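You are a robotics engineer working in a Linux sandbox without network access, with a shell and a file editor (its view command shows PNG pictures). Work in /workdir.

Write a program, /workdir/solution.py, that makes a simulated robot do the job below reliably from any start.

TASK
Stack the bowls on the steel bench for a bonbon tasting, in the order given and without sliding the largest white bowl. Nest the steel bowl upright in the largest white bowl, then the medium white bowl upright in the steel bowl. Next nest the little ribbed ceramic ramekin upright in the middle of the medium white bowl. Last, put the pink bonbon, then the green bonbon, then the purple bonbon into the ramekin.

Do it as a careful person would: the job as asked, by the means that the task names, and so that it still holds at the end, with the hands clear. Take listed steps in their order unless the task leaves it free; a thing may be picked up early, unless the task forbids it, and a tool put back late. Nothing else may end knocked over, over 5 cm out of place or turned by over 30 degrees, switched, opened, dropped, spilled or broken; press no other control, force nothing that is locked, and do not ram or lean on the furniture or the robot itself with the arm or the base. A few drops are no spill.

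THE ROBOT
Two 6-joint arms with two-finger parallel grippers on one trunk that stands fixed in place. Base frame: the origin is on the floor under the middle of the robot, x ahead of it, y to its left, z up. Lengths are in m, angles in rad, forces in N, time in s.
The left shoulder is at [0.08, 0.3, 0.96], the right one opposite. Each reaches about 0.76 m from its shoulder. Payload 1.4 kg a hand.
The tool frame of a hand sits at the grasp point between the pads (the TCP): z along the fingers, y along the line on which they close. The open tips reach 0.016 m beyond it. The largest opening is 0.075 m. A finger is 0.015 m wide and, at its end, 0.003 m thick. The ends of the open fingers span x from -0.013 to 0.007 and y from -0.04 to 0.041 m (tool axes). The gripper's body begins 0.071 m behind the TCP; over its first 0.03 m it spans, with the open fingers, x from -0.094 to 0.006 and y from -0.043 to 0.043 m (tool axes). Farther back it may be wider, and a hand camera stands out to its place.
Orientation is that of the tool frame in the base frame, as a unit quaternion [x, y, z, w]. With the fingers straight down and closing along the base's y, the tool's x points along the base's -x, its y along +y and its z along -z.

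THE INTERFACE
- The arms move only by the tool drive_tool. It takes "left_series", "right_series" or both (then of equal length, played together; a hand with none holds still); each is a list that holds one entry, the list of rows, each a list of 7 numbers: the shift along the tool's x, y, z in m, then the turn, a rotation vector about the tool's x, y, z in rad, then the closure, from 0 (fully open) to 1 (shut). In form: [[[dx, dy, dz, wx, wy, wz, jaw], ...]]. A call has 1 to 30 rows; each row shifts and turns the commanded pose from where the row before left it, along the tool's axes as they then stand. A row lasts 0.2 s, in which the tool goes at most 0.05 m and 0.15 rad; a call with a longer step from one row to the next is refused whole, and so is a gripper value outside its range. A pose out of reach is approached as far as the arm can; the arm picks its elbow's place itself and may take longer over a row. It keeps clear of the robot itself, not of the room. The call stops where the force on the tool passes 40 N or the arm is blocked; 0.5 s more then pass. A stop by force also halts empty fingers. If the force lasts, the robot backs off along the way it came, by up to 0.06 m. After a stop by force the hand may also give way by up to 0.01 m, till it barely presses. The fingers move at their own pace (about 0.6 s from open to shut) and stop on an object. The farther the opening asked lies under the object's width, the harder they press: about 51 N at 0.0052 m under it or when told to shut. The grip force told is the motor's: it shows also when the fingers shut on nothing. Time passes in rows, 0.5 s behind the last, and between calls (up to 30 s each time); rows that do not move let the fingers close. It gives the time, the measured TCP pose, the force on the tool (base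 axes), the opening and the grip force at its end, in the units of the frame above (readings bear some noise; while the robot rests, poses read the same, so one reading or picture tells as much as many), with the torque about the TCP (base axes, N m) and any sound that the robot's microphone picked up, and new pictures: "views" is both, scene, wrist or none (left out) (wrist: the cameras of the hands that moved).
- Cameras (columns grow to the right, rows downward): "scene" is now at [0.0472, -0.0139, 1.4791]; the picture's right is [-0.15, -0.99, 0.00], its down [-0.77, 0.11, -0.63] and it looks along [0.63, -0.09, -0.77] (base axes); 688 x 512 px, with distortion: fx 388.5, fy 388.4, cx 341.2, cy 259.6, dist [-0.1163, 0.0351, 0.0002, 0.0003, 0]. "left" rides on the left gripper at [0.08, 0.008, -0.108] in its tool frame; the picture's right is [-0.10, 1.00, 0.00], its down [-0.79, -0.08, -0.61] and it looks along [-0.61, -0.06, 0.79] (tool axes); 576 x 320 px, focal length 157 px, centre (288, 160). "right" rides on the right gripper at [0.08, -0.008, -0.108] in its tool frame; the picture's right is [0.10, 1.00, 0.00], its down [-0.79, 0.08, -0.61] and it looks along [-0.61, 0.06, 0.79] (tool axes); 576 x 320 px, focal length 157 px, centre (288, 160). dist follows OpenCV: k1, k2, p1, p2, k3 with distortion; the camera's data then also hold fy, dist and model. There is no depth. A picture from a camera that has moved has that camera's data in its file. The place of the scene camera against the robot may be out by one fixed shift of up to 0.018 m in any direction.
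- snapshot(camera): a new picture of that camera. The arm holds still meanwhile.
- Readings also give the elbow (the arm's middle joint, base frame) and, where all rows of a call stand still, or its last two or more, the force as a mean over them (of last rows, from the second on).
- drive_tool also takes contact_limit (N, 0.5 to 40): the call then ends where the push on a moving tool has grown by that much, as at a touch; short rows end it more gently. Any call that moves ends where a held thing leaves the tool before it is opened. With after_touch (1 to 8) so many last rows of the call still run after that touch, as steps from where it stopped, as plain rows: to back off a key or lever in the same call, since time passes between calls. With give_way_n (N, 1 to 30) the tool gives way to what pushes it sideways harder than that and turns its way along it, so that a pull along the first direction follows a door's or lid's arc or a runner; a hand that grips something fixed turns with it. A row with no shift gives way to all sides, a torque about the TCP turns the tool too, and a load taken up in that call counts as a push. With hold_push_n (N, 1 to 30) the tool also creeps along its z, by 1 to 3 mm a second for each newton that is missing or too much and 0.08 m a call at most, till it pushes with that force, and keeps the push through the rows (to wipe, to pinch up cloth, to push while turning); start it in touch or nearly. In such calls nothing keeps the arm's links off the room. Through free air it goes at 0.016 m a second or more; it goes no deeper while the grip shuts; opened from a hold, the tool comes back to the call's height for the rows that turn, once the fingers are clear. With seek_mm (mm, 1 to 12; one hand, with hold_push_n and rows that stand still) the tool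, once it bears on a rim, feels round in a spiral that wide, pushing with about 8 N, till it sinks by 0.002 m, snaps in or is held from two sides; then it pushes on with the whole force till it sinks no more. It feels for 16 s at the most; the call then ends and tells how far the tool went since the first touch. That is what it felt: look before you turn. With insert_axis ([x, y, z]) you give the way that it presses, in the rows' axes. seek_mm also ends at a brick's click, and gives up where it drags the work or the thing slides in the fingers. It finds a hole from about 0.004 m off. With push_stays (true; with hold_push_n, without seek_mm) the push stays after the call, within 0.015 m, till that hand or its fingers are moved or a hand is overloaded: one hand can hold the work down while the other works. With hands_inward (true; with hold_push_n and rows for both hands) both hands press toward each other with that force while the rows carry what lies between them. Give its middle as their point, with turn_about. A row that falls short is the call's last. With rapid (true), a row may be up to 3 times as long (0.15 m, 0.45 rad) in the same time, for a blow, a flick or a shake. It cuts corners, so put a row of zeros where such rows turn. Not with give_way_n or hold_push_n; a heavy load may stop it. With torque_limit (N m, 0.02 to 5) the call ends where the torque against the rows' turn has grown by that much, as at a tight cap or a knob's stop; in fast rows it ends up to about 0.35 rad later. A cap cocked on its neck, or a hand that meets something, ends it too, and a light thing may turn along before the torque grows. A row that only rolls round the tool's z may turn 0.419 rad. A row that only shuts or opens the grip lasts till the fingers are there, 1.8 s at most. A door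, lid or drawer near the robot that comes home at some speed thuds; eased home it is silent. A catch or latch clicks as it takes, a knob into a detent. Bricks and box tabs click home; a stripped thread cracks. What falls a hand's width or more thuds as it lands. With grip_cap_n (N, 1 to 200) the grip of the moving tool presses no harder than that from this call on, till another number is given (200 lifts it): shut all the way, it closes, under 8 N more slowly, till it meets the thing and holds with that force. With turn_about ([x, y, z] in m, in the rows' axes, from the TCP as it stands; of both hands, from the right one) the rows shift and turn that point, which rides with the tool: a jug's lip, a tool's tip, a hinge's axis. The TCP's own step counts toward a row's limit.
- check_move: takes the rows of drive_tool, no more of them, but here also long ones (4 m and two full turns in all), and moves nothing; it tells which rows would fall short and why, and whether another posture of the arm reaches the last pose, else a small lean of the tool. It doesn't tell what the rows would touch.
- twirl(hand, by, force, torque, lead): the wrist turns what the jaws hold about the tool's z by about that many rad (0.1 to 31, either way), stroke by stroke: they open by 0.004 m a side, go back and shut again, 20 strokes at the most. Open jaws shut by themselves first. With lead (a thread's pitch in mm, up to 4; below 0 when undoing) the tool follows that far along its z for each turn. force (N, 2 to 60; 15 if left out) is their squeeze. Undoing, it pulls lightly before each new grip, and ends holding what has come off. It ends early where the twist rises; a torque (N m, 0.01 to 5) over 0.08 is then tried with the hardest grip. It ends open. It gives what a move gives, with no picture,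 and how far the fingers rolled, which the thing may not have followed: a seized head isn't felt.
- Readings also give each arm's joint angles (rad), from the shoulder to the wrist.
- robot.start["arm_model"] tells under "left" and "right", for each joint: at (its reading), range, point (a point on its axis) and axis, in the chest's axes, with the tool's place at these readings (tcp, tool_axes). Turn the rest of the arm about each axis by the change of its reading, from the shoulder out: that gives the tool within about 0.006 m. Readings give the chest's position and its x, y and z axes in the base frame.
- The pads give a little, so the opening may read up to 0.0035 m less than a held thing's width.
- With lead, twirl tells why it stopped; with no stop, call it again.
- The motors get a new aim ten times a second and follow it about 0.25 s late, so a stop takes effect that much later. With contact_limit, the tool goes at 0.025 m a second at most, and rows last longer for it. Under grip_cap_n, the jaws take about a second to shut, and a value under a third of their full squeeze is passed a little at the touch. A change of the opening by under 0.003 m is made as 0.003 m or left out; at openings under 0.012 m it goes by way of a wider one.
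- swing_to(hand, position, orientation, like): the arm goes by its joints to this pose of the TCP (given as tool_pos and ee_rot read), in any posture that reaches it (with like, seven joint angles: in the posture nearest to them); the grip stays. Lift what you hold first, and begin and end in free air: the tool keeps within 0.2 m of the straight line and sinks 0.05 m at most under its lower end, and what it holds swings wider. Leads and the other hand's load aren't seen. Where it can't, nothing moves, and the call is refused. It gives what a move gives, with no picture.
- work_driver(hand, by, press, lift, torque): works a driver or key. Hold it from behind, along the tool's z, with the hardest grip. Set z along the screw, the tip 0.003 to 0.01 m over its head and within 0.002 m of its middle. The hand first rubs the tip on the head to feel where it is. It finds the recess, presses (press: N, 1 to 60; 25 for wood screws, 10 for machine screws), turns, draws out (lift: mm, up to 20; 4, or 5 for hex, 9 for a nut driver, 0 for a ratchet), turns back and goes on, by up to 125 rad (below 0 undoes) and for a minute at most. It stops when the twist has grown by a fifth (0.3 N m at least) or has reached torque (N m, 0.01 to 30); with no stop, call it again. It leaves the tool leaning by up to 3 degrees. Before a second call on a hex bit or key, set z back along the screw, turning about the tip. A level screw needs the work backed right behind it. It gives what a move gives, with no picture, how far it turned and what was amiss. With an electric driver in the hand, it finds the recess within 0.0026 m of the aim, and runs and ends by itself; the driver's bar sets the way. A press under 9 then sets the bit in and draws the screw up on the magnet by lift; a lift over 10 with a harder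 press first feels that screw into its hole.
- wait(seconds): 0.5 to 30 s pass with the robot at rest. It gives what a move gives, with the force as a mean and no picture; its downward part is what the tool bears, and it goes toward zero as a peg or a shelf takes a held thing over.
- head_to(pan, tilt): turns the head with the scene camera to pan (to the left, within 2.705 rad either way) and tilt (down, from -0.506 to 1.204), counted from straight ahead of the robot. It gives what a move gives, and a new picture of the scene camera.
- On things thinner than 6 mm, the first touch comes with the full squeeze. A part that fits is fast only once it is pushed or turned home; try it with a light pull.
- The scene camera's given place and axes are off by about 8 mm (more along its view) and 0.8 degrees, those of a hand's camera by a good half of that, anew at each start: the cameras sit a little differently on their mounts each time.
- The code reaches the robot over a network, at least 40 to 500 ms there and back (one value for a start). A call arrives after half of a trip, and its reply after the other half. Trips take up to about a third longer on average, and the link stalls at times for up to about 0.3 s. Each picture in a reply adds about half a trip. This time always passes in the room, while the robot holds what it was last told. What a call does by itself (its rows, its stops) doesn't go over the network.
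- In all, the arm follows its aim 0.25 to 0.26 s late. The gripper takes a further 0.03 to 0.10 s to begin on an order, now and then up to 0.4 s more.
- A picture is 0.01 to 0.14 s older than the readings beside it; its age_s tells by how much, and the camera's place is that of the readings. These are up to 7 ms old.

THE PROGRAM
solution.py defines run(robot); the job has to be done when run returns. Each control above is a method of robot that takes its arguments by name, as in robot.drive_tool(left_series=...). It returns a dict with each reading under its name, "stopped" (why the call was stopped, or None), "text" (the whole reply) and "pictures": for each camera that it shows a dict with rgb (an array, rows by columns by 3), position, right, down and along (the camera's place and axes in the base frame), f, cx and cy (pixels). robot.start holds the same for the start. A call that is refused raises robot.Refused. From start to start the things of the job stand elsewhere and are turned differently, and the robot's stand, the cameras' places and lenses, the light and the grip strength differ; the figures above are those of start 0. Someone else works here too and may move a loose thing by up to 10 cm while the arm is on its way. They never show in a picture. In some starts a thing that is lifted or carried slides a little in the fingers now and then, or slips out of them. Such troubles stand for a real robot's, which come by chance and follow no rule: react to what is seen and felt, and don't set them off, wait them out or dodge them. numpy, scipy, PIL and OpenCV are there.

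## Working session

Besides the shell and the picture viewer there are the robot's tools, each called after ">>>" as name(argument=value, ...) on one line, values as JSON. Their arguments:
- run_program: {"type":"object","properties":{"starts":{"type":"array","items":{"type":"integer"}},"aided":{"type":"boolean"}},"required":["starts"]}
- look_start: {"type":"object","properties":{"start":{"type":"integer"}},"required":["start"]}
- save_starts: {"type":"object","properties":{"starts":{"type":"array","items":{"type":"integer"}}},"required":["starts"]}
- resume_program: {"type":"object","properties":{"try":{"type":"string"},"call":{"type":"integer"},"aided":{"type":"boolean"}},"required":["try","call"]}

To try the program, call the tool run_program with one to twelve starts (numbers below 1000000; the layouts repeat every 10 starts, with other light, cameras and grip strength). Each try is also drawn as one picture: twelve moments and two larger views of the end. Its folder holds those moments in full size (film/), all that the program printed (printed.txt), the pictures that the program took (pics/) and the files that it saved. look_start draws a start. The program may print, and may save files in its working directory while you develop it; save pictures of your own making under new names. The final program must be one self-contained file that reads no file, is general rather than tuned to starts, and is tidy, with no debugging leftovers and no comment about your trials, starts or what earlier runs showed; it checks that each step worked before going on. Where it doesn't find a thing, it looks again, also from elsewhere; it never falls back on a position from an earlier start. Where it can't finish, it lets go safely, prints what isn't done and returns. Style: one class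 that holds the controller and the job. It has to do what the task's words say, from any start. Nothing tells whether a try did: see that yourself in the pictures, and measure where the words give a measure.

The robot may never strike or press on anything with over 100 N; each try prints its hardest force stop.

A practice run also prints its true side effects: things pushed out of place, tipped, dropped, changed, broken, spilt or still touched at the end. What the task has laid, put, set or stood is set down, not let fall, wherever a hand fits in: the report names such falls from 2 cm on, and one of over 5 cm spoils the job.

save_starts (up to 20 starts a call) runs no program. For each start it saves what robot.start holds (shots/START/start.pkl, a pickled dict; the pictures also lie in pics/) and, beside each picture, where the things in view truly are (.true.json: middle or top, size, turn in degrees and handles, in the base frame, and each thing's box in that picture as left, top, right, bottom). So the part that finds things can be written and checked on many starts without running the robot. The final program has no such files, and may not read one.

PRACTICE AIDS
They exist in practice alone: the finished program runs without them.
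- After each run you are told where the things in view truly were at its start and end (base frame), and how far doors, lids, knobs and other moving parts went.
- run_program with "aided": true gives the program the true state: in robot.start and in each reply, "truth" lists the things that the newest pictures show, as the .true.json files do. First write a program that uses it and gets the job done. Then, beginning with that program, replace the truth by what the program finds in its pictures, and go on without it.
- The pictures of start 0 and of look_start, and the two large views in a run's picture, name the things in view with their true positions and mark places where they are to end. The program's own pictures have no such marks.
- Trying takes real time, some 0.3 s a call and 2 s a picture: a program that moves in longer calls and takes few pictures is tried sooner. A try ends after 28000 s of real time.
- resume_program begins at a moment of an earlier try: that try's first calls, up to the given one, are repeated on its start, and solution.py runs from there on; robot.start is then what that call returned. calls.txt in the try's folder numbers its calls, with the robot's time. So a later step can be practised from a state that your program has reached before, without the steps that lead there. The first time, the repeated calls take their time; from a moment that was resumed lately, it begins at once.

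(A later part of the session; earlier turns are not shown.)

```bash
cd /workdir/dev; cat src/a_head.py
```

```text
"""Nests a steel bowl, a white bowl and a ramekin in a large bowl, then lays three bonbons in the ramekin.

One Kalman filter holds the places of the things together with the errors of the arms and cameras; each look fits the
things' outlines to the pictures. Grips are planned on a height map of the bench, and the soft joints are servoed to
their aims with their friction and load allowed for.
"""
from collections import Counter
from functools import partial
from types import SimpleNamespace

import cv2
import numpy as np
from scipy.ndimage import maximum_filter, maximum_filter1d
from scipy.spatial.transform import Rotation

X, Y, Z = np.eye(3)
ZERO = np.zeros(3)
MM = 0.001
BENCH = 0.9
MAP_SIZE = np.array([1200, 2200])
SIDE = {'left': 1, 'right': -1}
OTHER = {'left': 'right', 'right': 'left'}
TRIES = 12
CLIMB = 1.5  # how steeply a load rises ahead of what is in its way
DETOUR = 4  # the cost of passing a thing on to the other hand
MARGINS = 0.003, 0.007  # the least and the wished gap between the hand and the things
BOWL_REACH, BONBON_REACH = 0.77, 0.72  # how far from an arm's base these things can stand and still be taken

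# Ways to take a thing where room is short: the extra cost, the opening, and how far the fingers stay behind their aim.
BOWL_TAKES = (0, 0.032, 0), (3, 0.018, 0)
BONBON_TAKES = (0, 0.046, 0), (3, 0.039, 0), (12, 0.039, 0.004)

# The arm: link lengths, the TCP in the last joint's axes, and for each joint the range used, its dead band and how far
# it gives per N m. Near full stretch, STRETCH is a change of the joints that hardly moves the hand.
UPPER_ARM, FOREARM, WRIST, ELBOW_OFFSET = 0.264, 0.2523, 0.074, 0.24
TCP = np.array([0.044, 0, 0.1663])
LIMITS = np.array([[-2.4, 2.4], [-1.45, 1.98], [0.61, 2.95], [-1.46, 1.46], [0.12, 3.02], [-1.98, 1.98]])
DEAD_BAND = np.array([3, 12, 5, 4, 3.5, 2]) * 0.001
SOFTNESS = np.array([0.0125, 0.0125, 0.0125, 0.067, 0.067, 0.067])
STRETCH = np.array([0, 1, -2, 1, 0, 0])
MOST_BIAS = 0.06

# The hand, in tool axes: the lowest corner of a slanted finger and the edges that the hand's camera sees of one finger.
WIDEST, RELEASE = 0.075, 0.005
LIGHT_GRIP = 1.15
CORNER = np.array([0.005, 0, 0.0135])
CORNER_HEIGHT = 0.003  # over the bench when the fingertips rest on it
FINGER_EDGES = (
    np.array([(6, 1.4, 10.3), (6.3, 6.1, -15.2), (5.8, 15.5, -36.1), (6.6, 21.2, -52.2)]) * MM,
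    np.array([(-10.6, 0, 12.3), (-27.8, 0, -12.3), (-46.7, 0, -41.5)]) * MM,
)


def shape(profile, wall=0, floor=0, pinch=29, bite=0, play=0, hue=None, narrowest=0, aim=0, lean=90):
    """A round thing, given in mm and degrees: its outer (radius, height) from the top down and the width at which the
    fingers take it. Of a bowl also its wall and floor, how deep it is taken and how far off the middle it may be
    nested. Of a bonbon its range of hues, the narrowest good grip, how far before its middle the fingers come down,
    and the lean beyond which they meet too little of its low flanks."""
    profile = np.array(profile) * MM
    takes, weight = (BONBON_TAKES, 0.1) if hue else (BOWL_TAKES, 2.0)
    return SimpleNamespace(profile=profile, radius=profile[:, 0].max(), height=profile[0, 1], foot=profile[-1, 0],
                           wall=wall * MM, floor=floor * MM, pinch=pinch * MM, bite=bite * MM, play=play * MM, hue=hue,
                           narrowest=narrowest * MM, aim=aim * MM, lean=np.radians(lean), takes=takes, weight=weight)


LARGE, STEEL, MEDIUM, RAMEKIN = BOWLS = 'large white bowl', 'steel bowl', 'medium white bowl', 'ramekin'
PINK, GREEN, PURPLE = BONBONS = 'pink bonbon', 'green bonbon', 'purple bonbon'
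SHAPES = {
    LARGE: shape([(99.6, 86), (95.3, 64.5), (89.5, 43), (84.6, 30.1), (73.5, 17.2), (60.7, 6.9), (52, 0)],
                 wall=3, floor=7),
    STEEL: shape([(85, 75), (80.4, 57), (75.8, 38), (71.6, 26.6), (62.2, 15.2), (46.2, 6.1), (42, 0)],
                 wall=2, floor=6.5, pinch=4.5, bite=14, play=4.5),
    MEDIUM: shape([(74.8, 71.5), (71.9, 53.2), (67.5, 35.5), (63.6, 24.8), (54.6, 14.2), (40, 5.7), (37, 0)],
                  wall=3, floor=7.5, pinch=5, bite=13, play=3.5),
    RAMEKIN: shape([(45, 46), (44, 20), (43, 0)], wall=4, floor=8, pinch=8, bite=13, play=2.5),
    PINK: shape([(14, 15), (14.5, 14), (14.5, 0)], hue=(327, 371), narrowest=21.5, aim=-1),
    GREEN: shape([(0.5, 24), (15.2, 6), (15.2, 0)], hue=(68, 132), narrowest=25.5, aim=3, lean=44),
    PURPLE: shape([(0.1, 19), (4.7, 18), (8.4, 15.6), (12.4, 10), (14.1, 5), (14.6, 0)],
                  hue=(260, 314), narrowest=25.5, aim=1.8, lean=30),
}
STRAY_HUE = 24, 56
STEPS = {STEEL: LARGE, MEDIUM: STEEL, RAMEKIN: MEDIUM, PINK: RAMEKIN, GREEN: RAMEKIN, PURPLE: RAMEKIN}


# Geometry. Poses are 4 x 4 matrices; these functions also take stacks of them.

def unit(v):
    return v / np.maximum(np.linalg.norm(v, axis=-1, keepdims=True), 1e-12)


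def rigid(turn=ZERO, shift=ZERO):
    """The pose with this rotation vector and this origin."""
    turn, shift = np.broadcast_arrays(np.asarray(turn, float), np.asarray(shift, float))
    pose = np.zeros(turn.shape[:-1] + (4, 4))
    pose[..., :3, :3] = Rotation.from_rotvec(turn.reshape(-1, 3).copy()).as_matrix().reshape(turn.shape + (3,))
    pose[..., :3, 3] = shift
    pose[..., 3, 3] = 1
    return pose


def along(axis, amount):
    return np.multiply.outer(amount, axis)


def from_axes(x, y, z, origin):
    pose = np.eye(4)
    pose[:3] = np.array([x, y, z, origin], float).T
    pose[:3, :3] = Rotation.from_matrix(pose[:3, :3]).as_matrix()
    return pose


def inverse(pose):
    result = np.swapaxes(pose, -1, -2).copy()
    result[..., :3, 3] = -(result[..., :3, :3] @ pose[..., :3, 3:])[..., 0]
    result[..., 3, :3] = 0
    return result


def apply(pose, points):
    return points @ np.swapaxes(pose[..., :3, :3], -1, -2) + pose[..., None, :3, 3]


def turned(pose, turn, pivot):
    """The pose after a turn about a point, both in base axes."""
    return rigid(turn, pivot) @ rigid(shift=-pivot) @ pose


def raised(pose, height):
    return rigid(shift=along(Z, height)) @ pose


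def backed_off(pose, distance):
    """A hand's pose after drawing up and back within the plane between its fingers."""
    return pose @ rigid(shift=distance * unit(unit(pose[2, :3] * [1, 0, 1]) - 0.4 * Z))


def difference(a, b):
    """The turn and the shift that lead from pose a to pose b, in a's axes."""
    step = inverse(a) @ b
    return Rotation.from_matrix(step[:3, :3]).as_rotvec(), step[:3, 3]


def between(a, b, step=0.025):
    """Poses along the straight way from a to b, without a."""
    turn, shift = difference(a, b)
    count = int(max(np.linalg.norm(shift) / step, np.linalg.norm(turn) / 0.14)) + 1
    part = np.arange(1, count + 1) / count
    return a @ rigid(along(turn, part), along(shift, part))


def ring(radius, height, angles):
    radius, height, angles = np.broadcast_arrays(radius, height, angles)
    return np.stack([radius * np.cos(angles), radius * np.sin(angles), height], -1)


def circle(count):
    return np.arange(count) * 2 * np.pi / count


def derivative(function, point):
    """A function's value and its slope along each of the point's entries."""
    values = function(point + np.vstack([np.zeros(len(point)), 1e-5 * np.eye(len(point))]))
    return values[0], np.moveaxis(values[1:] - values[0], 0, -1) / 1e-5


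def cell(points):
    """The row and the column of the height map over these points."""
    index = np.clip(np.rint(points[..., :2] / MM).astype(int) + [0, MAP_SIZE[1] // 2], 0, MAP_SIZE - 1)
    return index[..., 0], index[..., 1]


def clearing_rise(poses, points, relief):
    """How far each pose has to be raised for these points to clear the height map."""
    parts = (apply(part, points) for part in np.array_split(poses, len(poses) // 1000 + 1))
    return np.concatenate([(relief[cell(part)] - part[..., 2]).max(-1) for part in parts])


# The arm and the hand.

def arm_base(hand):
    return np.array([0.06, 0.3 * SIDE[hand], 0.96])


def span(hand, points):
    return np.linalg.norm(points[..., :2] - arm_base(hand)[:2], axis=-1)


def within_reach(points, reach):
    return (np.minimum(span('left', points), span('right', points)) < reach) & (points[..., 0] > 0.4)


def outward(hand, point):
    """The level direction from an arm's base to a point."""
    return unit((point - arm_base(hand)) * [1, 1, 0])


def heading(hand, point):
    return np.arctan2(*outward(hand, point)[1::-1])


def arm_frames(hand, q):
    """The frames of shoulder, elbow, wrist, last joint and TCP at these joint angles."""
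    side = SIDE[hand]
    yaw, lift, bend, pitch, swivel, roll = np.moveaxis(q, -1, 0)
    shoulder = rigid(along(Z, -side * yaw), arm_base(hand)) @ rigid(along(Y, lift), 0.02 * X)
    elbow = shoulder @ rigid(along(Y, bend - ELBOW_OFFSET), UPPER_ARM * Z)
    wrist = elbow @ rigid(along(Y, pitch + ELBOW_OFFSET), FOREARM * Z)
    last = wrist @ rigid(along(X, side * (np.pi / 2 - swivel)), WRIST * Z) @ rigid(along(Z, -side * roll))
    return shoulder, elbow, wrist, last, last @ rigid(shift=TCP)


def arm_joints(hand, pose):
    """The joint angles for a TCP pose; out of reach, the elbow's angle comes out below its range."""
    side, axes = SIDE[hand], pose[..., :3, :3]
    last = pose[..., :3, 3] - axes @ TCP - arm_base(hand)
    yaw = np.arctan2(last[..., 1], last[..., 0])
    cos, sin = np.cos(yaw)[..., None], np.sin(yaw)[..., None]
    ahead = cos * axes[..., 0, :] + sin * axes[..., 1, :]
    across = cos * axes[..., 1, :] - sin * axes[..., 0, :]
    lean = (np.arctan2(ahead[..., 2], axes[..., 2, 2]) + 1) % (2 * np.pi) - 1
    out = np.hypot(last[..., 0], last[..., 1]) - WRIST * np.sin(lean) - 0.02
    up = last[..., 2] - WRIST * np.cos(lean)
    stretch = (out ** 2 + up ** 2 - UPPER_ARM ** 2 - FOREARM ** 2) / (2 * UPPER_ARM * FOREARM)
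    bend = np.where(stretch > 1, 1 - stretch, np.arccos(np.clip(stretch, -1, 1)))
    lift = np.arctan2(out, up) - np.arctan2(FOREARM * np.sin(bend), UPPER_ARM + FOREARM * np.cos(bend))
    swivel = np.pi / 2 + side * np.arcsin(np.clip(across[..., 2], -1, 1))
    roll = -side * np.arctan2(across[..., 0], across[..., 1])
    return np.stack([-side * yaw, lift, bend + ELBOW_OFFSET, lean - lift - bend - ELBOW_OFFSET, swivel, roll], -1)


def pointing(position, yaw, pitch):
    """A TCP pose whose fingers lean out from straight down by pitch, toward this yaw, and close level."""
    return rigid(yaw * Z, position) @ rigid((np.pi - pitch) * Y)


def parking_pose(hand):
    return pointing([0.25, 0.55 * SIDE[hand], 1.1], SIDE[hand] * np.pi / 4, np.pi / 6)


def finger_points(opening):
    """Points on the faces of both fingers, closest together near the tips."""
    z = np.array([16, 12, 8, 4, 0, -4, -8, -12, -16, -21, -26, -31, -36, -42, -48, -55, -62, -71]) * MM
    thickness = np.interp(-z, np.array([-16, 15, 36, 52]) * MM, np.array([2.5, 6, 15.5, 21]) * MM)
    under = np.minimum(0.007, CORNER.sum() - z)
    upper = -np.interp(-z, np.array([-16, 10, 22, 34, 42, 50]) * MM, np.array([8, 27, 42, 60, 75, 94]) * MM)
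    faces = (0, 0), (0, 0.5), (0, 1), (0.2, 1), (0.45, 1), (0.7, 1), (1, 1), (1, 0), (0.5, 0)
    one = np.vstack([np.c_[under + a * (upper - under), opening / 2 + b * thickness, z] for a, b in faces])
    return np.vstack([one, one * [1, -1, 1]])


def camera_stalk(hand):
    """Points along the stalk of a hand's camera; the last is the middle of the camera's body."""
    return np.linspace([-0.015, 0, -0.125], [0.087, 0.009 * SIDE[hand], -0.117], 11)


def hand_points(hand, opening):
    """Points on the fingers, around the underside of the gripper's body and around its camera."""
    body = [(x, y, z) for x in (0.01, -0.04) for y in np.linspace(-0.05, 0.05, 7) for z in (-0.07, -0.087, -0.104)]
    stalk = camera_stalk(hand)[:, None] + ring(0.01, [0.008, -0.008] * 2, circle(4))
    ball = np.vstack([ring(np.cos(a), np.sin(a), circle(8)) for a in np.linspace(-1.2, 1.2, 5)])
    return np.vstack([finger_points(opening), body, camera_stalk(hand)[-1] + 0.023 * ball, stalk.reshape(-1, 3)])


# The things.

def skin(thing):
    """Points on a thing's outside."""
    radii, heights = thing.profile[::-1].T
    return np.vstack([ring(np.interp(height, heights, radii), height, circle(16 if thing.hue else 36))
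                      for height in np.linspace(0, thing.height, 7)])


def grips_on(thing):
    """The hand's poses, in the thing's axes, for taking a bowl by the side of its rim or a bonbon by its flanks, and
    their costs."""
    if thing.hue:
        down, corner, senses = -Z, CORNER_HEIGHT * Z - thing.aim * Y, (1,)
    else:
        (radius, height), (lower_radius, lower_height) = thing.profile[:2]
        down, senses = unit(np.array([lower_radius - radius, 0, lower_height - height])), (1, -1)
        corner = np.array([radius - thing.wall / 2, 0, height]) + thing.bite * down
    poses, costs = [], []
    for pitch in np.radians(np.arange(24 if thing.hue else 28, 65, 4)):
        cos, sin = np.cos(pitch), np.sin(pitch)
        overhang = thing.bite * sin / cos - min(thing.bite * cos / sin, 0.015 * cos)
        for sense in senses:
            x, z = sin * down - cos * sense * Y, cos * down + sin * sense * Y
            poses.append(from_axes(x, np.cross(z, x), z, corner + 0.4 * overhang * sense * Y) @ rigid(shift=-CORNER))
            costs.append((max(pitch - thing.lean, 0) / 0.09) ** 2)
    return np.array(poses), np.array(costs)


def outline(thing, eye, step):
    """Points and tangents of a thing's silhouette and a bowl's rim as seen from the eye, all in the thing's axes."""
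    profile, facing = thing.profile, np.arctan2(eye[1], eye[0])
    slope = np.diff(profile[:, 0]) / np.diff(profile[:, 1])
    grazing = np.arccos(np.clip((profile[:-1, 0] + slope * (eye[2] - profile[:-1, 1])) / np.hypot(*eye[:2]), -1, 1))
    curves = []
    if thing.wall:
        from_above = eye[2] > thing.height + 0.004
        angles = np.linspace(-1, 1, 61) * (np.pi if from_above else grazing[0])
        inner_edge = np.clip(2 * np.cos(angles) + 0.5, 0, 1) * from_above
        curves.append(ring(thing.radius - thing.wall * inner_edge, thing.height, facing + angles))
    corners = np.array([(angle, *profile[i + end]) for i, angle in enumerate(grazing) for end in (0, 1)])
    grazed = np.flatnonzero(np.sin(corners[:, 0]) > 1e-6)
    if len(grazed):
        corners = corners[max(grazed[0] - 1, 0):grazed[-1] + 2]
        place = np.linspace(0, len(corners) - 1, 8 * len(corners))
        angle, radius, height = (np.interp(place, np.arange(len(corners)), column) for column in corners.T)
        curves += [ring(radius, height, facing + sense * angle) for sense in (1, -1)]
    points, tangents = sample(curves, step)
    clear_of_shadow = points[:, 2] > 0.11 * thing.height
    return points[clear_of_shadow], tangents[clear_of_shadow]


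def sample(curves, step):
    """Evenly spaced points on some polylines, and the tangents there."""
    points, tangents = [np.zeros((0, 3))], [np.zeros((0, 3))]
    for curve in curves:
        length = np.r_[0, np.cumsum(np.linalg.norm(np.diff(curve, axis=0), axis=1))]
        place = np.arange(step / 2, length[-1], step)
        behind, here, ahead = (np.stack([np.interp(place + shift, length, column) for column in curve.T], -1)
                               for shift in (-MM, 0, MM))
        points.append(here)
        tangents.append(unit(ahead - behind))
    return np.vstack(points), np.vstack(tangents)


def behind_wall(thing, points, eye):
    """Which points a bowl hides from the eye, all in the bowl's axes."""
    sight = unit(eye - points)
    nearest = -((points - Z * thing.height / 2) * sight).sum(1)
    reach = np.maximum(nearest[:, None] + np.linspace(-1.15, 1.15, 40) * thing.radius, 0)
    ray = points[:, None] + np.minimum(reach, np.linalg.norm(eye - points, axis=1)[:, None])[..., None] * sight[:, None]
    wall = np.interp(ray[..., 2], thing.profile[::-1, 1], thing.profile[::-1, 0], left=0)
    inside = np.hypot(ray[..., 0], ray[..., 1]) < wall
    below_rim = ray[:, 1:, 2] + ray[:, :-1, 2] < 2 * thing.height + 0.002
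    return ((inside[:, 1:] != inside[:, :-1]) & below_rim).any(1)


def top_heights(thing, margin):
    """The height of a thing's upper surface at each mm from its axis, widened by the margin."""
    radius, (outer, height) = np.arange(0, thing.radius + margin + 2 * MM, MM), thing.profile.T
    if thing.hue:
        top = np.interp(radius, outer[:-1], height[:-1])
    else:
        top = np.maximum(np.interp(radius, outer[::-1] - thing.wall, height[::-1]), thing.floor)
    top[radius > thing.radius] = -1
    return maximum_filter1d(top, 2 * round(margin / MM) + 1)


# The pictures.

def make_view(camera, picture):
    """A picture with its lens, its gradients, its hues and the distance to the nearest edge of each direction."""
    rgb = picture['rgb'].astype(np.float32)
    soft = cv2.GaussianBlur(16 * np.sqrt(rgb + 8), (0, 0), 0.8)
    dx, dy = cv2.Sobel(soft, -1, 1, 0) / 8, cv2.Sobel(soft, -1, 0, 1) / 8
    xx, yy, xy = (dx * dx).mean(-1), (dy * dy).mean(-1), (dx * dy).mean(-1)
    strength, normal = np.sqrt(xx + yy), np.arctan2(2 * xy, xx - yy) / 2
    grain = max(np.percentile(strength, 30), 0.25)
    edges = cv2.Canny(*((40 * strength * part(normal)).astype(np.int16) for part in (np.cos, np.sin)),
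                      80 * grain, 160 * grain, L2gradient=True) > 0
    distance = [cv2.distanceTransform((~edges | (np.abs(np.sin(normal - angle)) > 0.34)).astype(np.uint8),
                                      cv2.DIST_L2, 3) for angle in circle(12) / 2]
    grey = rgb.mean(-1)
    light = (grey >= np.percentile(grey, 50)) & (rgb.max(-1) < 250)
    white = np.median(rgb[light] / grey[light][:, None], axis=0) if light.any() else np.ones(3, np.float32)
    hsv = cv2.cvtColor(cv2.GaussianBlur(rgb, (0, 0), 0.7) / white / 255, cv2.COLOR_RGB2HSV)
    patches = {name: blobs(hsv, *SHAPES[name].hue) for name in BONBONS}
    patches[PINK] = [blob for blob in patches[PINK] if blob.saturation < 0.5]
    return SimpleNamespace(
        camera=camera, size=np.array(rgb.shape[1::-1]), dx=dx, dy=dy, grain=grain, distance=np.array(distance),
        hsv=hsv, blobs=patches,
        focal=np.array([picture['f'], picture.get('fy', picture['f'])]),
        centre=np.array([picture['cx'], picture['cy']]), dist=np.array(picture.get('dist', np.zeros(5)), float))


def camera_pose(picture):
    return from_axes(picture['right'], picture['down'], picture['along'], picture['position'])


def to_pixels(view, points):
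    flat = points[..., :2] / np.maximum(points[..., 2:], MM)
    square = np.minimum(flat[..., :1] ** 2 + flat[..., 1:] ** 2, 3)
    return flat * (1 + view.dist[0] * square + view.dist[1] * square ** 2) * view.focal + view.centre


def to_ray(view, pixel):
    flat = cv2.undistortPoints(((pixel - view.centre) / view.focal).reshape(1, 1, 2), np.eye(3), view.dist)
    return np.r_[flat.ravel(), 1]


def edge_distance(view, pixels, normals):
    """How far each pixel lies from an edge with about this normal."""
    direction = np.rint(np.arctan2(normals[..., 1], normals[..., 0]) * 12 / np.pi).astype(int) % 12
    index = np.clip(np.rint(pixels).astype(int), 0, view.size - 1)
    return view.distance[direction, index[..., 1], index[..., 0]]


def nearest_edges(view, pixels, normals, reach):
    """For each pixel the offset along its normal to the best edge within reach, and that edge's clarity (0 to 1)."""
    offsets = np.arange(-reach, reach + 0.1, 0.5)
    line = (pixels[:, None] + offsets[:, None] * normals[:, None]).astype(np.float32)
    dx, dy = (cv2.remap(image, line[..., 0], line[..., 1], cv2.INTER_CUBIC) for image in (view.dx, view.dy))
    nx, ny = normals.T[:, :, None, None]
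    across, lengthwise = (np.sqrt((part ** 2).mean(-1)) for part in (dx * nx + dy * ny, dx * ny - dy * nx))
    before, here, after = across[:, :-2], across[:, 1:-1], across[:, 2:]
    clarity = np.maximum(across - 1.5 * lengthwise - view.grain, 0)[:, 1:-1] * (here >= np.maximum(before, after))
    best = np.arange(len(pixels)), np.argmax(np.sqrt(clarity) * np.exp(-(offsets[1:-1] / reach) ** 2 * 2), axis=1)
    fine = 0.25 * (before - after)[best] / np.minimum((before + after - 2 * here)[best], -1e-6)
    return offsets[1:-1][best[1]] + np.clip(fine, -0.5, 0.5), clarity[best] / (clarity[best] + 3 * view.grain)


def without_edges(view, contours):
    """The view less the edges along these contours."""
    taken = np.zeros(view.size[::-1], np.uint8)
    for contour in contours:
        ends = contour.pixels[:, None] + (contour.normals[:, ::-1] * [1, -1])[:, None] * [[-2], [2]]
        cv2.polylines(taken, np.rint(ends).astype(np.int32), False, 1, 2)
    distance = [cv2.distanceTransform(taken | (part > 0), cv2.DIST_L2, 3) for part in view.distance]
    return SimpleNamespace(**{**vars(view), 'distance': np.array(distance)})


def patch(pixels):
    """The middle and the area of the hull of some pixels."""
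    moments = cv2.moments(cv2.convexHull(pixels.astype(np.float32)))
    if moments['m00'] < 1:
        return pixels.mean(0), 1.0
    return np.array([moments['m10'], moments['m01']]) / moments['m00'], moments['m00']


def blobs(hsv, low, high):
    """The patches with hues in this range, less their pale reflections, each with its middle, area and saturation."""
    hues, saturation, value = np.moveaxis(hsv, -1, 0)
    mask = ((hues - low) % 360 < high - low) & (saturation > 0.19) & (saturation * value > 0.018)
    mask = cv2.morphologyEx(mask.astype(np.uint8), cv2.MORPH_OPEN, np.ones((3, 3), np.uint8))
    count, labels, boxes, _ = cv2.connectedComponentsWithStats(mask)
    found = []
    for label in range(1, count):
        left, top, width, height, size = boxes[label]
        if size >= 12:
            box = np.s_[top:top + height, left:left + width]
            own = labels[box] == label
            typical = np.median(saturation[box][own])
            middle, area = patch(np.argwhere(own & (saturation[box] > 0.78 * typical))[:, ::-1] + [left, top])
            found.append(SimpleNamespace(middle=middle, area=area + 2 * area ** 0.5, saturation=typical))
    return found
```

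```bash
cd /workdir/dev; sed -n 1,250p src/b_see.py
```

```text
class BowlStacker:
    """Holds what is known of the robot and the bench, drives the arms and does the job.

    A step that does not go as planned raises RuntimeError; the job then looks anew and goes on from what it finds.
    """

    def __init__(self, robot):
        self.robot = robot
        names = ['scene', *SHAPES] + [hand + part for hand in SIDE for part in ('', ' joints', ' camera')]
        self.slot = {name: slice(6 * i, 6 * i + 6) for i, name in enumerate(names)}
        self.state = np.zeros(6 * len(names))
        self.covariance = np.zeros((len(self.state),) * 2)
        self.frames, self.strays, self.footprints = {}, [], []
        self.handled, self.passed_on, self.laid = set(), set(), set()
        self.head, self.tries, self.misses, self.checked = None, Counter(), {}, False
        self.arms = {hand: SimpleNamespace(q=None, command=None, bias=np.zeros(6), closure=0.0, opening=WIDEST,
                                           squeeze=0, parked=False, calibrated=False) for hand in SIDE}
        self.read(robot.start)
        self.attach('scene', None, camera_pose(robot.start['pictures']['scene']))
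        self.doubt('scene', 0.009, 0.012)
        for hand in SIDE:
            tool = arm_frames(hand, self.arms[hand].q)[-1]
            self.attach(hand + ' camera', hand, inverse(tool) @ camera_pose(robot.start['pictures'][hand]))
            self.doubt(hand + ' camera', 0.005, np.array([0.003, 0.003, 0.0065]))
            self.doubt_arm(hand)

    # What is known: each frame hangs on a parent, with a small correction that is part of the filter's state.

    def attach(self, name, parent, before, after=rigid()):
        self.frames[name] = SimpleNamespace(parent=parent, before=before, after=after)
        slot = self.slot[name]
        self.state[slot] = self.covariance[slot] = self.covariance[:, slot] = 0

    def doubt(self, name, turn, shift):
        """Adds this much uncertainty to a frame."""
        slot = self.slot[name]
        self.covariance[slot, slot] += np.diag(np.r_[turn * np.ones(3), shift * np.ones(3)] ** 2)

    def doubt_arm(self, hand):
        """The joints may be off by some degrees, but so that the TCP is off by millimetres only."""
        self.doubt(hand + ' joints', 0.04, 0.04)
        self.doubt(hand, 0.015, 0.01)
        q = arm_joints(hand, pointing([0.55, 0.2 * SIDE[hand], 1.0], 0, 0.8))
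        slope = derivative(lambda state: self.hand_pose(hand, q, state)[..., :3, 3], self.state)[1]
        self.covariance = self.solve(slope / 0.01, np.zeros(3))[1]

    def hand_pose(self, hand, q, state):
        error = state[..., self.slot[hand]]
        return arm_frames(hand, q + state[..., self.slot[hand + ' joints']])[-1] @ rigid(error[..., :3], error[..., 3:])

    def pose(self, name, state=None):
        """The true pose of a hand, a camera or a thing (at the middle of its foot)."""
        state = self.state if state is None else state
        if name is None:
            return np.eye(4)
        if name in SIDE:
            return self.hand_pose(name, self.arms[name].q, state)
        frame, error = self.frames[name], state[..., self.slot[name]]
        return self.pose(frame.parent, state) @ frame.before @ rigid(error[..., :3], error[..., 3:]) @ frame.after

    def place_of(self, name):
        return self.pose(name)[:3, 3]

    def known(self, names=SHAPES):
        return [name for name in names if name in self.frames]

    def missing(self, names=SHAPES):
        return [name for name in names if name not in self.frames]

    def contents(self, parent):
        """The things in a bowl or a hand, or with None those on the bench."""
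        return [name for name in self.known() if self.frames[name].parent == parent]

    def held(self, hand):
        return next(iter(self.contents(hand)), None)

    def carried(self, name):
        return name in SIDE or name is not None and self.carried(self.frames[name].parent)

    def forget(self, name):
        for other in self.contents(name):
            self.forget(other)
        self.frames.pop(name, None)

    def stand(self, name, place, spread=0.01):
        """Notes that a thing stands on the bench."""
        self.attach(name, None, rigid(shift=[*place[:2], BENCH]))
        self.doubt(name, 0.002, np.array([spread, spread, 0.0003]))

    def nest(self, name, bowl, offset, spread):
        """Notes that a thing lies in a bowl, about this far from its seat; a bowl may tilt about its rim's middle."""
        up = SHAPES[name].height * Z
        top = rigid(shift=self.seat(bowl) + offset + up)
        self.attach(name, bowl, inverse(self.pose(bowl)) @ top, rigid(shift=-up))
        self.doubt(name, 15 * spread * (name in BOWLS), np.array([spread, spread, 0.4 * spread]))

    def lean(self, name, pose):
        """Notes that a bowl lies tilted, at about this pose."""
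        up = SHAPES[name].height * Z
        self.attach(name, None, pose @ rigid(shift=up), rigid(shift=-up))
        self.doubt(name, 0.08, 0.006)

    def seat(self, target):
        """Where a thing's foot comes to rest: the target is a bowl or a spot on the bench."""
        return self.place_of(target) + SHAPES[target].floor * Z if isinstance(target, str) else target

    def root(self):
        values, vectors = np.linalg.eigh(self.covariance)
        return vectors * np.sqrt(np.maximum(values, 0))

    def solve(self, slope, misfit):
        """The state and its covariance after measurements of unit variance."""
        root = self.root()
        scaled = slope @ root
        gain = root @ np.linalg.inv(np.eye(len(root)) + scaled.T @ scaled)
        return self.state + gain @ (scaled.T @ misfit), gain @ root.T

    def read(self, reply):
        """Takes in the readings; the arms' errors drift as they move."""
        for hand, arm in self.arms.items():
            tool = rigid(Rotation.from_quat(reply[hand + '_ee_rot']).as_rotvec(), reply[hand + '_tool_pos'])
            q = arm_joints(hand, tool)
            if arm.q is not None:
                drift = np.minimum(0.3 * np.abs(q - arm.q), 0.002) + 0.012 * np.abs(q - arm.q)
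                self.doubt(hand + ' joints', drift[:3], drift[3:])
                self.doubt(hand, 0.3 * drift.max(), 0.1 * drift.max())
            arm.q, arm.opening, arm.squeeze = q, reply[hand + '_opening'], reply[hand + '_gripper_force']

    # Fitting what is known to the pictures.

    def project(self, view, name, points, state):
        return to_pixels(view, apply(inverse(self.pose(view.camera, state)) @ self.pose(name, state), points))

    def point_at(self, view, pixel, height):
        """Where the ray through a pixel comes down to this height."""
        camera = self.pose(view.camera)
        ray = camera[:3, :3] @ to_ray(view, pixel)
        return camera[:3, 3] + ray * (height - camera[2, 3]) / min(ray[2], -1e-6)

    def robot_balls(self, state):
        """Centres and radii of balls that cover the arms."""
        balls = []
        for hand, arm in self.arms.items():
            shoulder, elbow, wrist, _, _ = arm_frames(hand, arm.q + state[self.slot[hand + ' joints']])
            tool, fingers = self.pose(hand, state), finger_points(arm.opening)
            plate = [(x, y, z) for x in np.linspace(-0.085, -0.01, 5) for y in (-0.04, 0, 0.04) for z in (-0.07, -0.09)]
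            parts = ((shoulder, np.linspace(ZERO, UPPER_ARM * Z, 8), 0.055),
                     (elbow, np.linspace(ZERO, [-0.058, 0, 0.014], 3), 0.068),
                     (elbow, np.linspace([-0.058, 0, 0.014], FOREARM * Z, 10), 0.052),
                     (wrist, np.linspace([0, 0, WRIST], [-0.075, 0, WRIST], 4), 0.045),
                     (tool, np.linspace([-0.044, 0, -0.11], -TCP, 4), 0.036),
                     (tool, np.array(plate), 0.02),
                     (tool, fingers, 0.003 - 0.08 * fingers[:, 2]),
                     (tool, camera_stalk(hand), np.r_[[0.009] * 10, 0.022]))
            balls += [np.c_[apply(frame, centres), radius * np.ones(len(centres))] for frame, centres, radius in parts]
        return np.vstack(balls)

    def behind_bowls(self, view, name, points, state):
        """Which of these points a bowl other than the named one hides."""
        eye, hidden = self.pose(view.camera, state)[:3, 3], np.zeros(len(points), bool)
        for bowl in set(self.known(BOWLS)) - {name}:
            into_bowl = inverse(self.pose(bowl, state))
            hidden |= behind_wall(SHAPES[bowl], apply(into_bowl, points), apply(into_bowl, eye[None])[0])
        return hidden

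    def in_sight(self, view, name, points, state, balls):
        """Which of a frame's points lie within the picture, with no bowl and no part of the robot in front."""
        camera, points = self.pose(view.camera, state), apply(self.pose(name, state), points)
        eye, local = camera[:3, 3], apply(inverse(camera), points)
        pixels = to_pixels(view, local)
        seen = (local[:, 2] > 0.02) & (pixels > 4).all(1) & (pixels < view.size - 5).all(1)
        seen &= ~self.behind_bowls(view, name, points, state)
        if name not in SIDE:
            balls = balls[np.linalg.norm(balls[:, :3] - eye, axis=1) > 0.04]
            centres = balls[:, :3] - eye
            depth = unit(points - eye) @ centres.T
            covered = ((centres ** 2).sum(1) - depth ** 2 < balls[:, 3] ** 2) & (depth > 0)
            seen &= ~(covered & (depth < np.linalg.norm(points - eye, axis=1)[:, None] + 0.004)).any(1)
        return seen

    def contours(self, pairs, state):
        """The stretches of outline that should show in each view, of bowls and of a hand's own fingers."""
        found, balls = [], self.robot_balls(state)
        for view, name in pairs:
            if name in BOWLS:
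                eye = (inverse(self.pose(name, state)) @ self.pose(view.camera, state))[:3, 3]
                points, tangents = outline(SHAPES[name], eye, max(4 * np.linalg.norm(eye) / view.focal[0], 0.003))
            elif view.camera == name + ' camera':
                edges = [edge + Y * self.arms[name].opening / 2 for edge in FINGER_EDGES]
                points, tangents = sample(edges + [edge * [1, -1, 1] for edge in edges], 0.003)
            else:
                continue
            seen = self.in_sight(view, name, points, state, balls)
            if seen.sum() >= 11:
                points, tangents = points[seen], tangents[seen]
                pixels, ahead = (self.project(view, name, at, state) for at in (points, points + tangents * MM))
                found.append(SimpleNamespace(view=view, name=name, share=seen.mean(), points=points, pixels=pixels,
                                             normals=unit(ahead - pixels)[:, ::-1] * [1, -1]))
        return found

    def normal_slope(self, contour, state):
        """How a contour's pixels move along their normals as the state changes."""
        slope = derivative(partial(self.project, contour.view, contour.name, contour.points), state)[1]
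        return np.einsum('nc,nck->nk', contour.normals, slope)

    def patches_in(self, bowl, view, name):
        """The patches of a bonbon's colour that show within a bowl's rim."""
        foot, thing = self.place_of(bowl), SHAPES[bowl]
        return [blob for blob in view.blobs[name] if blob.area > 20 and thing.radius - thing.wall
                > np.linalg.norm((self.point_at(view, blob.middle, foot[2] + thing.height) - foot)[:2])]

    def sightings(self, pairs, state):
        """For each bonbon that should show, how far off the patch of its colour lies, if there is one nearby."""
        found, balls = [], self.robot_balls(state)
        for view, name in pairs:
            if name not in BONBONS:
                continue
            points = skin(SHAPES[name])
            seen = self.in_sight(view, name, points, state, balls)
            if seen.mean() < 0.25:
                continue
            pixels, slope = derivative(partial(self.project, view, name, points), state)
            (middle, area), whole = patch(pixels[seen]), patch(pixels)[1]
            if area < max(0.35 * whole, 25):
                continue
            sighting = SimpleNamespace(view=view, name=name, share=seen.mean() ** 2, slope=slope[seen].mean(0),
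                                       misfit=None)
            for blob in sorted(view.blobs[name], key=lambda blob: blob.area):
                if 0.45 * area < blob.area < 1.7 * whole and np.linalg.norm(blob.middle - middle) < 2 + whole ** 0.5:
                    sighting.misfit = blob.middle - middle
                    sighting.noise = 0.4 + whole ** 0.5 * (0.03 + 0.25 * (1 - min(area, blob.area) / whole))
            found.append(sighting)
        return found

    def search(self, pairs):
        """The likely state whose outlines lie best on the pictures' edges, found by annealed sampling."""
        contours, root = self.contours(pairs, self.state), self.root()
        if not contours:
            return self.state
        slope = np.vstack([self.normal_slope(contour, self.state) for contour in contours]) @ root
        _, pixels, directions = np.linalg.svd(slope / 10, full_matrices=False)
        directions, pixels = directions[pixels > 0.7], pixels[pixels > 0.7]
        if not len(pixels):
            return self.state
        random = np.random.default_rng(0)
        draws = random.normal(size=(3000 if pixels[0] > 6 else 600, len(pixels))) * 1.2
        draws[0] = 0
        for blur in np.geomspace(np.clip(pixels[0] / 3, 2, 6), 1.2, 12 if pixels[0] > 6 else 6):
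```

```bash
cd /workdir/dev; sed -n 251,480p src/b_see.py
```

```text
            states = self.state + draws @ directions @ root.T
            score = -0.5 * (draws ** 2).sum(1)
            for contour in contours:
                at = self.project(contour.view, contour.name, contour.points[::2], states)
                gap = edge_distance(contour.view, at, contour.normals[::2])
                score += (1 / (1 + (gap / blur) ** 2)).sum(1)
            best = draws[np.argsort(-score)[:40]]
            jitter = np.minimum(blur / pixels, 0.6) * random.uniform(0.2, 1.5, (800, 1))
            draws = np.vstack([best, np.repeat(best, 20, axis=0) + random.normal(size=jitter.shape) * jitter])
        return self.state + best[0] @ directions @ root.T

    def refine(self, pairs, state):
        """The state and its covariance with the outlines pulled on to edges and the bonbons on to their patches."""
        for reach in 4, 3, 2.5, 2.5:
            slopes, misfits = [np.zeros((1, len(state)))], [np.zeros(1)]
            for contour in self.contours(pairs, state):
                offset, clarity = nearest_edges(contour.view, contour.pixels, contour.normals, reach)
                weight = np.sqrt(clarity / (1 + (3 * offset / reach) ** 2) / (1 + len(offset) / 25)) / 0.5
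                slopes.append(self.normal_slope(contour, state) * weight[:, None])
                misfits.append(offset * weight)
            sightings = [sighting for sighting in self.sightings(pairs, state) if sighting.misfit is not None]
            slopes += [sighting.slope / sighting.noise for sighting in sightings]
            misfits += [sighting.misfit / sighting.noise for sighting in sightings]
            slope = np.vstack(slopes)
            state, covariance = self.solve(slope, np.concatenate(misfits) + slope @ (state - self.state))
        return state, covariance

    def marks(self, pairs, state):
        """For each thing in each view: the share of it that is in sight, the part of that which the picture bears
        out, and how far that is beyond chance."""
        contours = self.contours(pairs, state)
        for mark in contours:
            mark.support = (edge_distance(mark.view, mark.pixels, mark.normals) < 1.2).mean()
            mark.weight = (mark.support - 0.3) * len(mark.pixels) ** 0.5
        sightings = self.sightings(pairs, state)
        for mark in sightings:
            mark.support = float(mark.misfit is not None and np.linalg.norm(mark.misfit) < 3 * mark.noise)
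            mark.weight = 3 * mark.support
        return contours + sightings

    def fit(self, views, names):
        """Updates the state from the things that are about where they were expected. Gives for each thing the
        cameras that saw it, how well it fits, whether a camera missed it, and whether it is clearly not there."""
        pairs, absent = [(view, name) for view in views for name in names], set()
        while True:
            state, covariance = self.refine(pairs, self.search(pairs))
            marks = self.marks(pairs, state)
            worst = min(marks, key=lambda mark: mark.support, default=None)
            if worst is None or worst.support >= 0.45:
                break
            pairs = [(view, name) for view, name in pairs if view is not worst.view or name != worst.name]
            if worst.support < 0.35 and worst.share > 0.5:
                absent.add(worst.name)
        self.state, self.covariance = state, covariance
        verdicts = {}
        for name in self.known(names):
            own, parent = [mark for mark in marks if mark.name == name and mark.weight > 1.4], self.frames[name].parent
            cameras = {mark.view.camera for mark in own}
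            if name in BONBONS and parent in BOWLS:
                cameras |= {view.camera for view in views if self.patches_in(parent, view, name)}
            verdicts[name] = SimpleNamespace(cameras=cameras, missed=name in absent,
                                             gone=name in absent and not cameras,
                                             support=max([mark.support for mark in own], default=0),
                                             weight=sum(mark.weight for mark in own))
        return verdicts

    def update(self, views):
        """Fits all that is known to the views. A bowl in a bowl or a hand may have shifted there and gets a wider
        search if it fits badly."""
        for name in self.known():
            held = self.frames[name].parent in SIDE
            self.doubt(name, 0.015 * (held and name in BOWLS), 0.0015 if held else np.array([0.0005, 0.0005, 0]))
        verdicts = self.fit(views, self.known())
        for name in self.known(BOWLS):
            parent = self.frames[name].parent
            if parent in BOWLS and verdicts[name].gone or parent in SIDE and verdicts[name].support < 0.7:
                before = self.state.copy(), self.covariance.copy()
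                self.doubt(name, 0.15, 0.008)
                wider = self.fit(views, self.known())
                if wider[name].weight > verdicts[name].weight + 0.8:
                    verdicts = wider
                else:
                    self.state, self.covariance = before
        return verdicts

    def fit_fingers(self, hand, view, least):
        """Updates the place of a hand's camera from the hand's own fingers, and tells whether they fit this well."""
        pairs = [(view, hand)]
        state, covariance = self.refine(pairs, self.search(pairs))
        found = any(mark.support > least for mark in self.marks(pairs, state))
        if found:
            self.state, self.covariance = state, covariance
        return found

    def fit_touch(self, hand):
        """Takes in that a hand's fingertips rest on the bench, unless they are too far from it for that."""
        height, slope = derivative(lambda state: apply(self.pose(hand, state), CORNER[None])[..., 2], self.state)
        misfit = BENCH + CORNER_HEIGHT - height
        if abs(misfit[0]) < 0.007:
            self.state, self.covariance = self.solve(slope / MM, misfit / MM)

    def forget_gone(self, verdicts, names):
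        for name in names:
            if name in self.frames and verdicts[name].gone and not self.carried(name):
                self.forget(name)

    # Finding things.

    def gap_around(self, points, name):
        """How far a thing that stood at these points would be from the other things on the bench."""
        gaps = [np.linalg.norm(points[..., :2] - self.place_of(other)[:2], axis=-1) - SHAPES[other].radius
                for other in self.contents(None) if other != name]
        return np.min(gaps + [np.ones(points.shape[:-1])], axis=0) - SHAPES[name].radius

    def footprint(self, name):
        return self.place_of(name) + ring(SHAPES[name].foot, 0, circle(12))

    def unexplained(self, views):
        return [without_edges(view, self.contours([(view, bowl) for bowl in self.known(BOWLS)], self.state))
                for view in views]

    def try_bowl(self, views, name, guesses):
        """Keeps the guess at which a bowl's whole outline fits best, if it fits well."""
        pairs, results = [(view, name) for view in views], []
        for guess in guesses:
            guess()
            state, covariance = self.refine(pairs, self.search(pairs))
            weight = sum(mark.weight for mark in self.marks(pairs, state) if mark.support > 0.55)
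            results.append((weight, self.frames.pop(name), state, covariance))
        best = max(results, key=lambda result: result[0], default=[0])
        if best[0] > 1.1 + 1.2 * len(views):
            _, self.frames[name], self.state, self.covariance = best

    def rim_score(self, view, name, poses, blur):
        """How well a bowl's rim would lie on the picture's edges at each of these poses."""
        thing = SHAPES[name]
        rim = ring(thing.radius - thing.wall / 2, thing.height, circle(40))
        pixels = to_pixels(view, apply(inverse(self.pose(view.camera)) @ poses, rim))
        normals = (np.roll(pixels, 1, axis=1) - np.roll(pixels, -1, axis=1))[..., ::-1] * [1, -1]
        return (1 / (1 + (edge_distance(view, pixels, normals) / blur) ** 2)).mean(1)

    def likely_places(self, view, name):
        """The free places on the bench at which a bowl's rim fits best."""
        grid = np.stack(np.meshgrid(np.arange(0.4, 0.85, 0.004), np.arange(-0.8, 0.8, 0.004), [BENCH]), -1)[:, :, 0]
        free = within_reach(grid, BOWL_REACH) & (self.gap_around(grid, name) > -0.035)
        score = np.zeros(free.shape)
        score[free] = self.rim_score(view, name, rigid(shift=grid[free]), 1.5)
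        peaks = (score == maximum_filter(score, 7)) & free
        return grid[peaks][np.argsort(-score[peaks])[:4]]

    def likely_tilt(self, views, name, place):
        """The resting pose near a place, at any tilt, at which a bowl's rim fits best, found by annealed sampling."""
        thing, relief, random = SHAPES[name], self.relief(0), np.random.default_rng(0)
        draws = random.uniform(-1, 1, (20000, 2, 3)) * [[1.6, 1.6, 0], [0.08, 0.08, 0]]
        for blur in np.geomspace(5, 1.5, 6):
            poses = rigid(draws[:, 0], place + draws[:, 1]) @ rigid(shift=-thing.height * Z)
            poses = raised(poses, clearing_rise(poses, skin(thing)[::2] * [0.9, 0.9, 1], relief))
            order = np.argsort(-sum(self.rim_score(view, name, poses, blur) for view in views))[:200]
            jitter = random.normal(size=(3000, 2, 3)) * [[0.025, 0.025, 0], [0.002, 0.002, 0]] * blur
            draws = np.vstack([draws[order], np.repeat(draws[order], 15, axis=0) + jitter])
        return poses[order[0]]

    def small_on_bench(self, view, patches):
        """The places of those patches that can be a bonbon on the bench, by their size and by the bowls around."""
        for blob in patches:
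            place = self.point_at(view, blob.middle, BENCH + 0.008)
            depth = apply(inverse(self.pose(view.camera)), place[None])[0, 2]
            width = np.sqrt(4 * blob.area / np.pi) * depth / view.focal[0]
            if within_reach(place, BONBON_REACH) and 0.018 < width < 0.042:
                if not self.behind_bowls(view, None, place[None] + 0.01 * Z, self.state)[0]:
                    yield place

    def find_on_bench(self, views, name):
        """Searches the last of these views for a bowl's outline or a bonbon's colour."""
        view = views[-1]
        if name in BOWLS:
            self.try_bowl([view], name, [partial(self.stand, name, place) for place in self.likely_places(view, name)])
        else:
            places = list(self.small_on_bench(view, view.blobs[name]))
            if places:
                self.stand(name, min(places, key=lambda place: place[0]))

    def find_in_bowls(self, views, name):
        """Searches the larger bowls for a thing; the last of these views is from above."""
        view = views[-1]
        if name in BOWLS:
            nests = [bowl for bowl in self.known(BOWLS[:BOWLS.index(name)]) if not self.contents(bowl)]
            guesses = [partial(self.nest, name, bowl, ZERO, 0.01) for bowl in nests]
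            return self.try_bowl(self.unexplained(views), name, guesses)
        for bowl in self.known(BOWLS)[::-1]:
            blob = max(self.patches_in(bowl, view, name), key=lambda blob: blob.area, default=None)
            if blob and (bowl == RAMEKIN or blob.area > 80):
                wedged = 0.03 * any(inner in BOWLS for inner in self.contents(bowl))
                seat, room = self.seat(bowl), SHAPES[bowl].radius - SHAPES[bowl].wall - SHAPES[name].radius
                offset = (self.point_at(view, blob.middle, seat[2] + wedged + 0.012) - seat) * [1, 1, 0]
                return self.nest(name, bowl, unit(offset) * min(np.linalg.norm(offset), room) + wedged * Z, 0.005)

    def find_tilted(self, views, name):
        """Searches on and by the stack for a bowl that has fallen and lies tilted."""
        around = np.vstack([ZERO, ring(0.14, 0, np.radians([90, 150, 210, 270]))]) + self.place_of(LARGE)
        views = self.unexplained(views)
        poses = [self.likely_tilt(views, name, place) for place in around]
        self.try_bowl(views, name, [partial(self.lean, name, pose) for pose in poses])

    def find_missing(self, views, find):
        """Searches for all that is not known. A find on the bench is dropped if another camera shows nothing there."""
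        self.forget_gone(self.update(views), SHAPES)
        sought = self.missing()
        for name in sought:
            find(views, name)
            if len(views) > 1 and name in self.missing(self.handled & set(BOWLS)) and LARGE in self.frames:
                self.find_tilted(views, name)
        verdicts = self.update(views) if self.known(sought) else {}
        self.forget_gone(verdicts, sought)
        for name in set(sought) & set(self.contents(None)):
            if verdicts[name].missed:
                self.forget(name)

    def find_strays(self, view):
        """Notes the other sweets that lie in the way."""
        for place in self.small_on_bench(view, blobs(view.hsv, *STRAY_HUE)):
            if self.gap_around(place, PURPLE) > -0.01:
                self.strays = [other for other in self.strays if np.linalg.norm(other - place) > 0.02] + [place]
```

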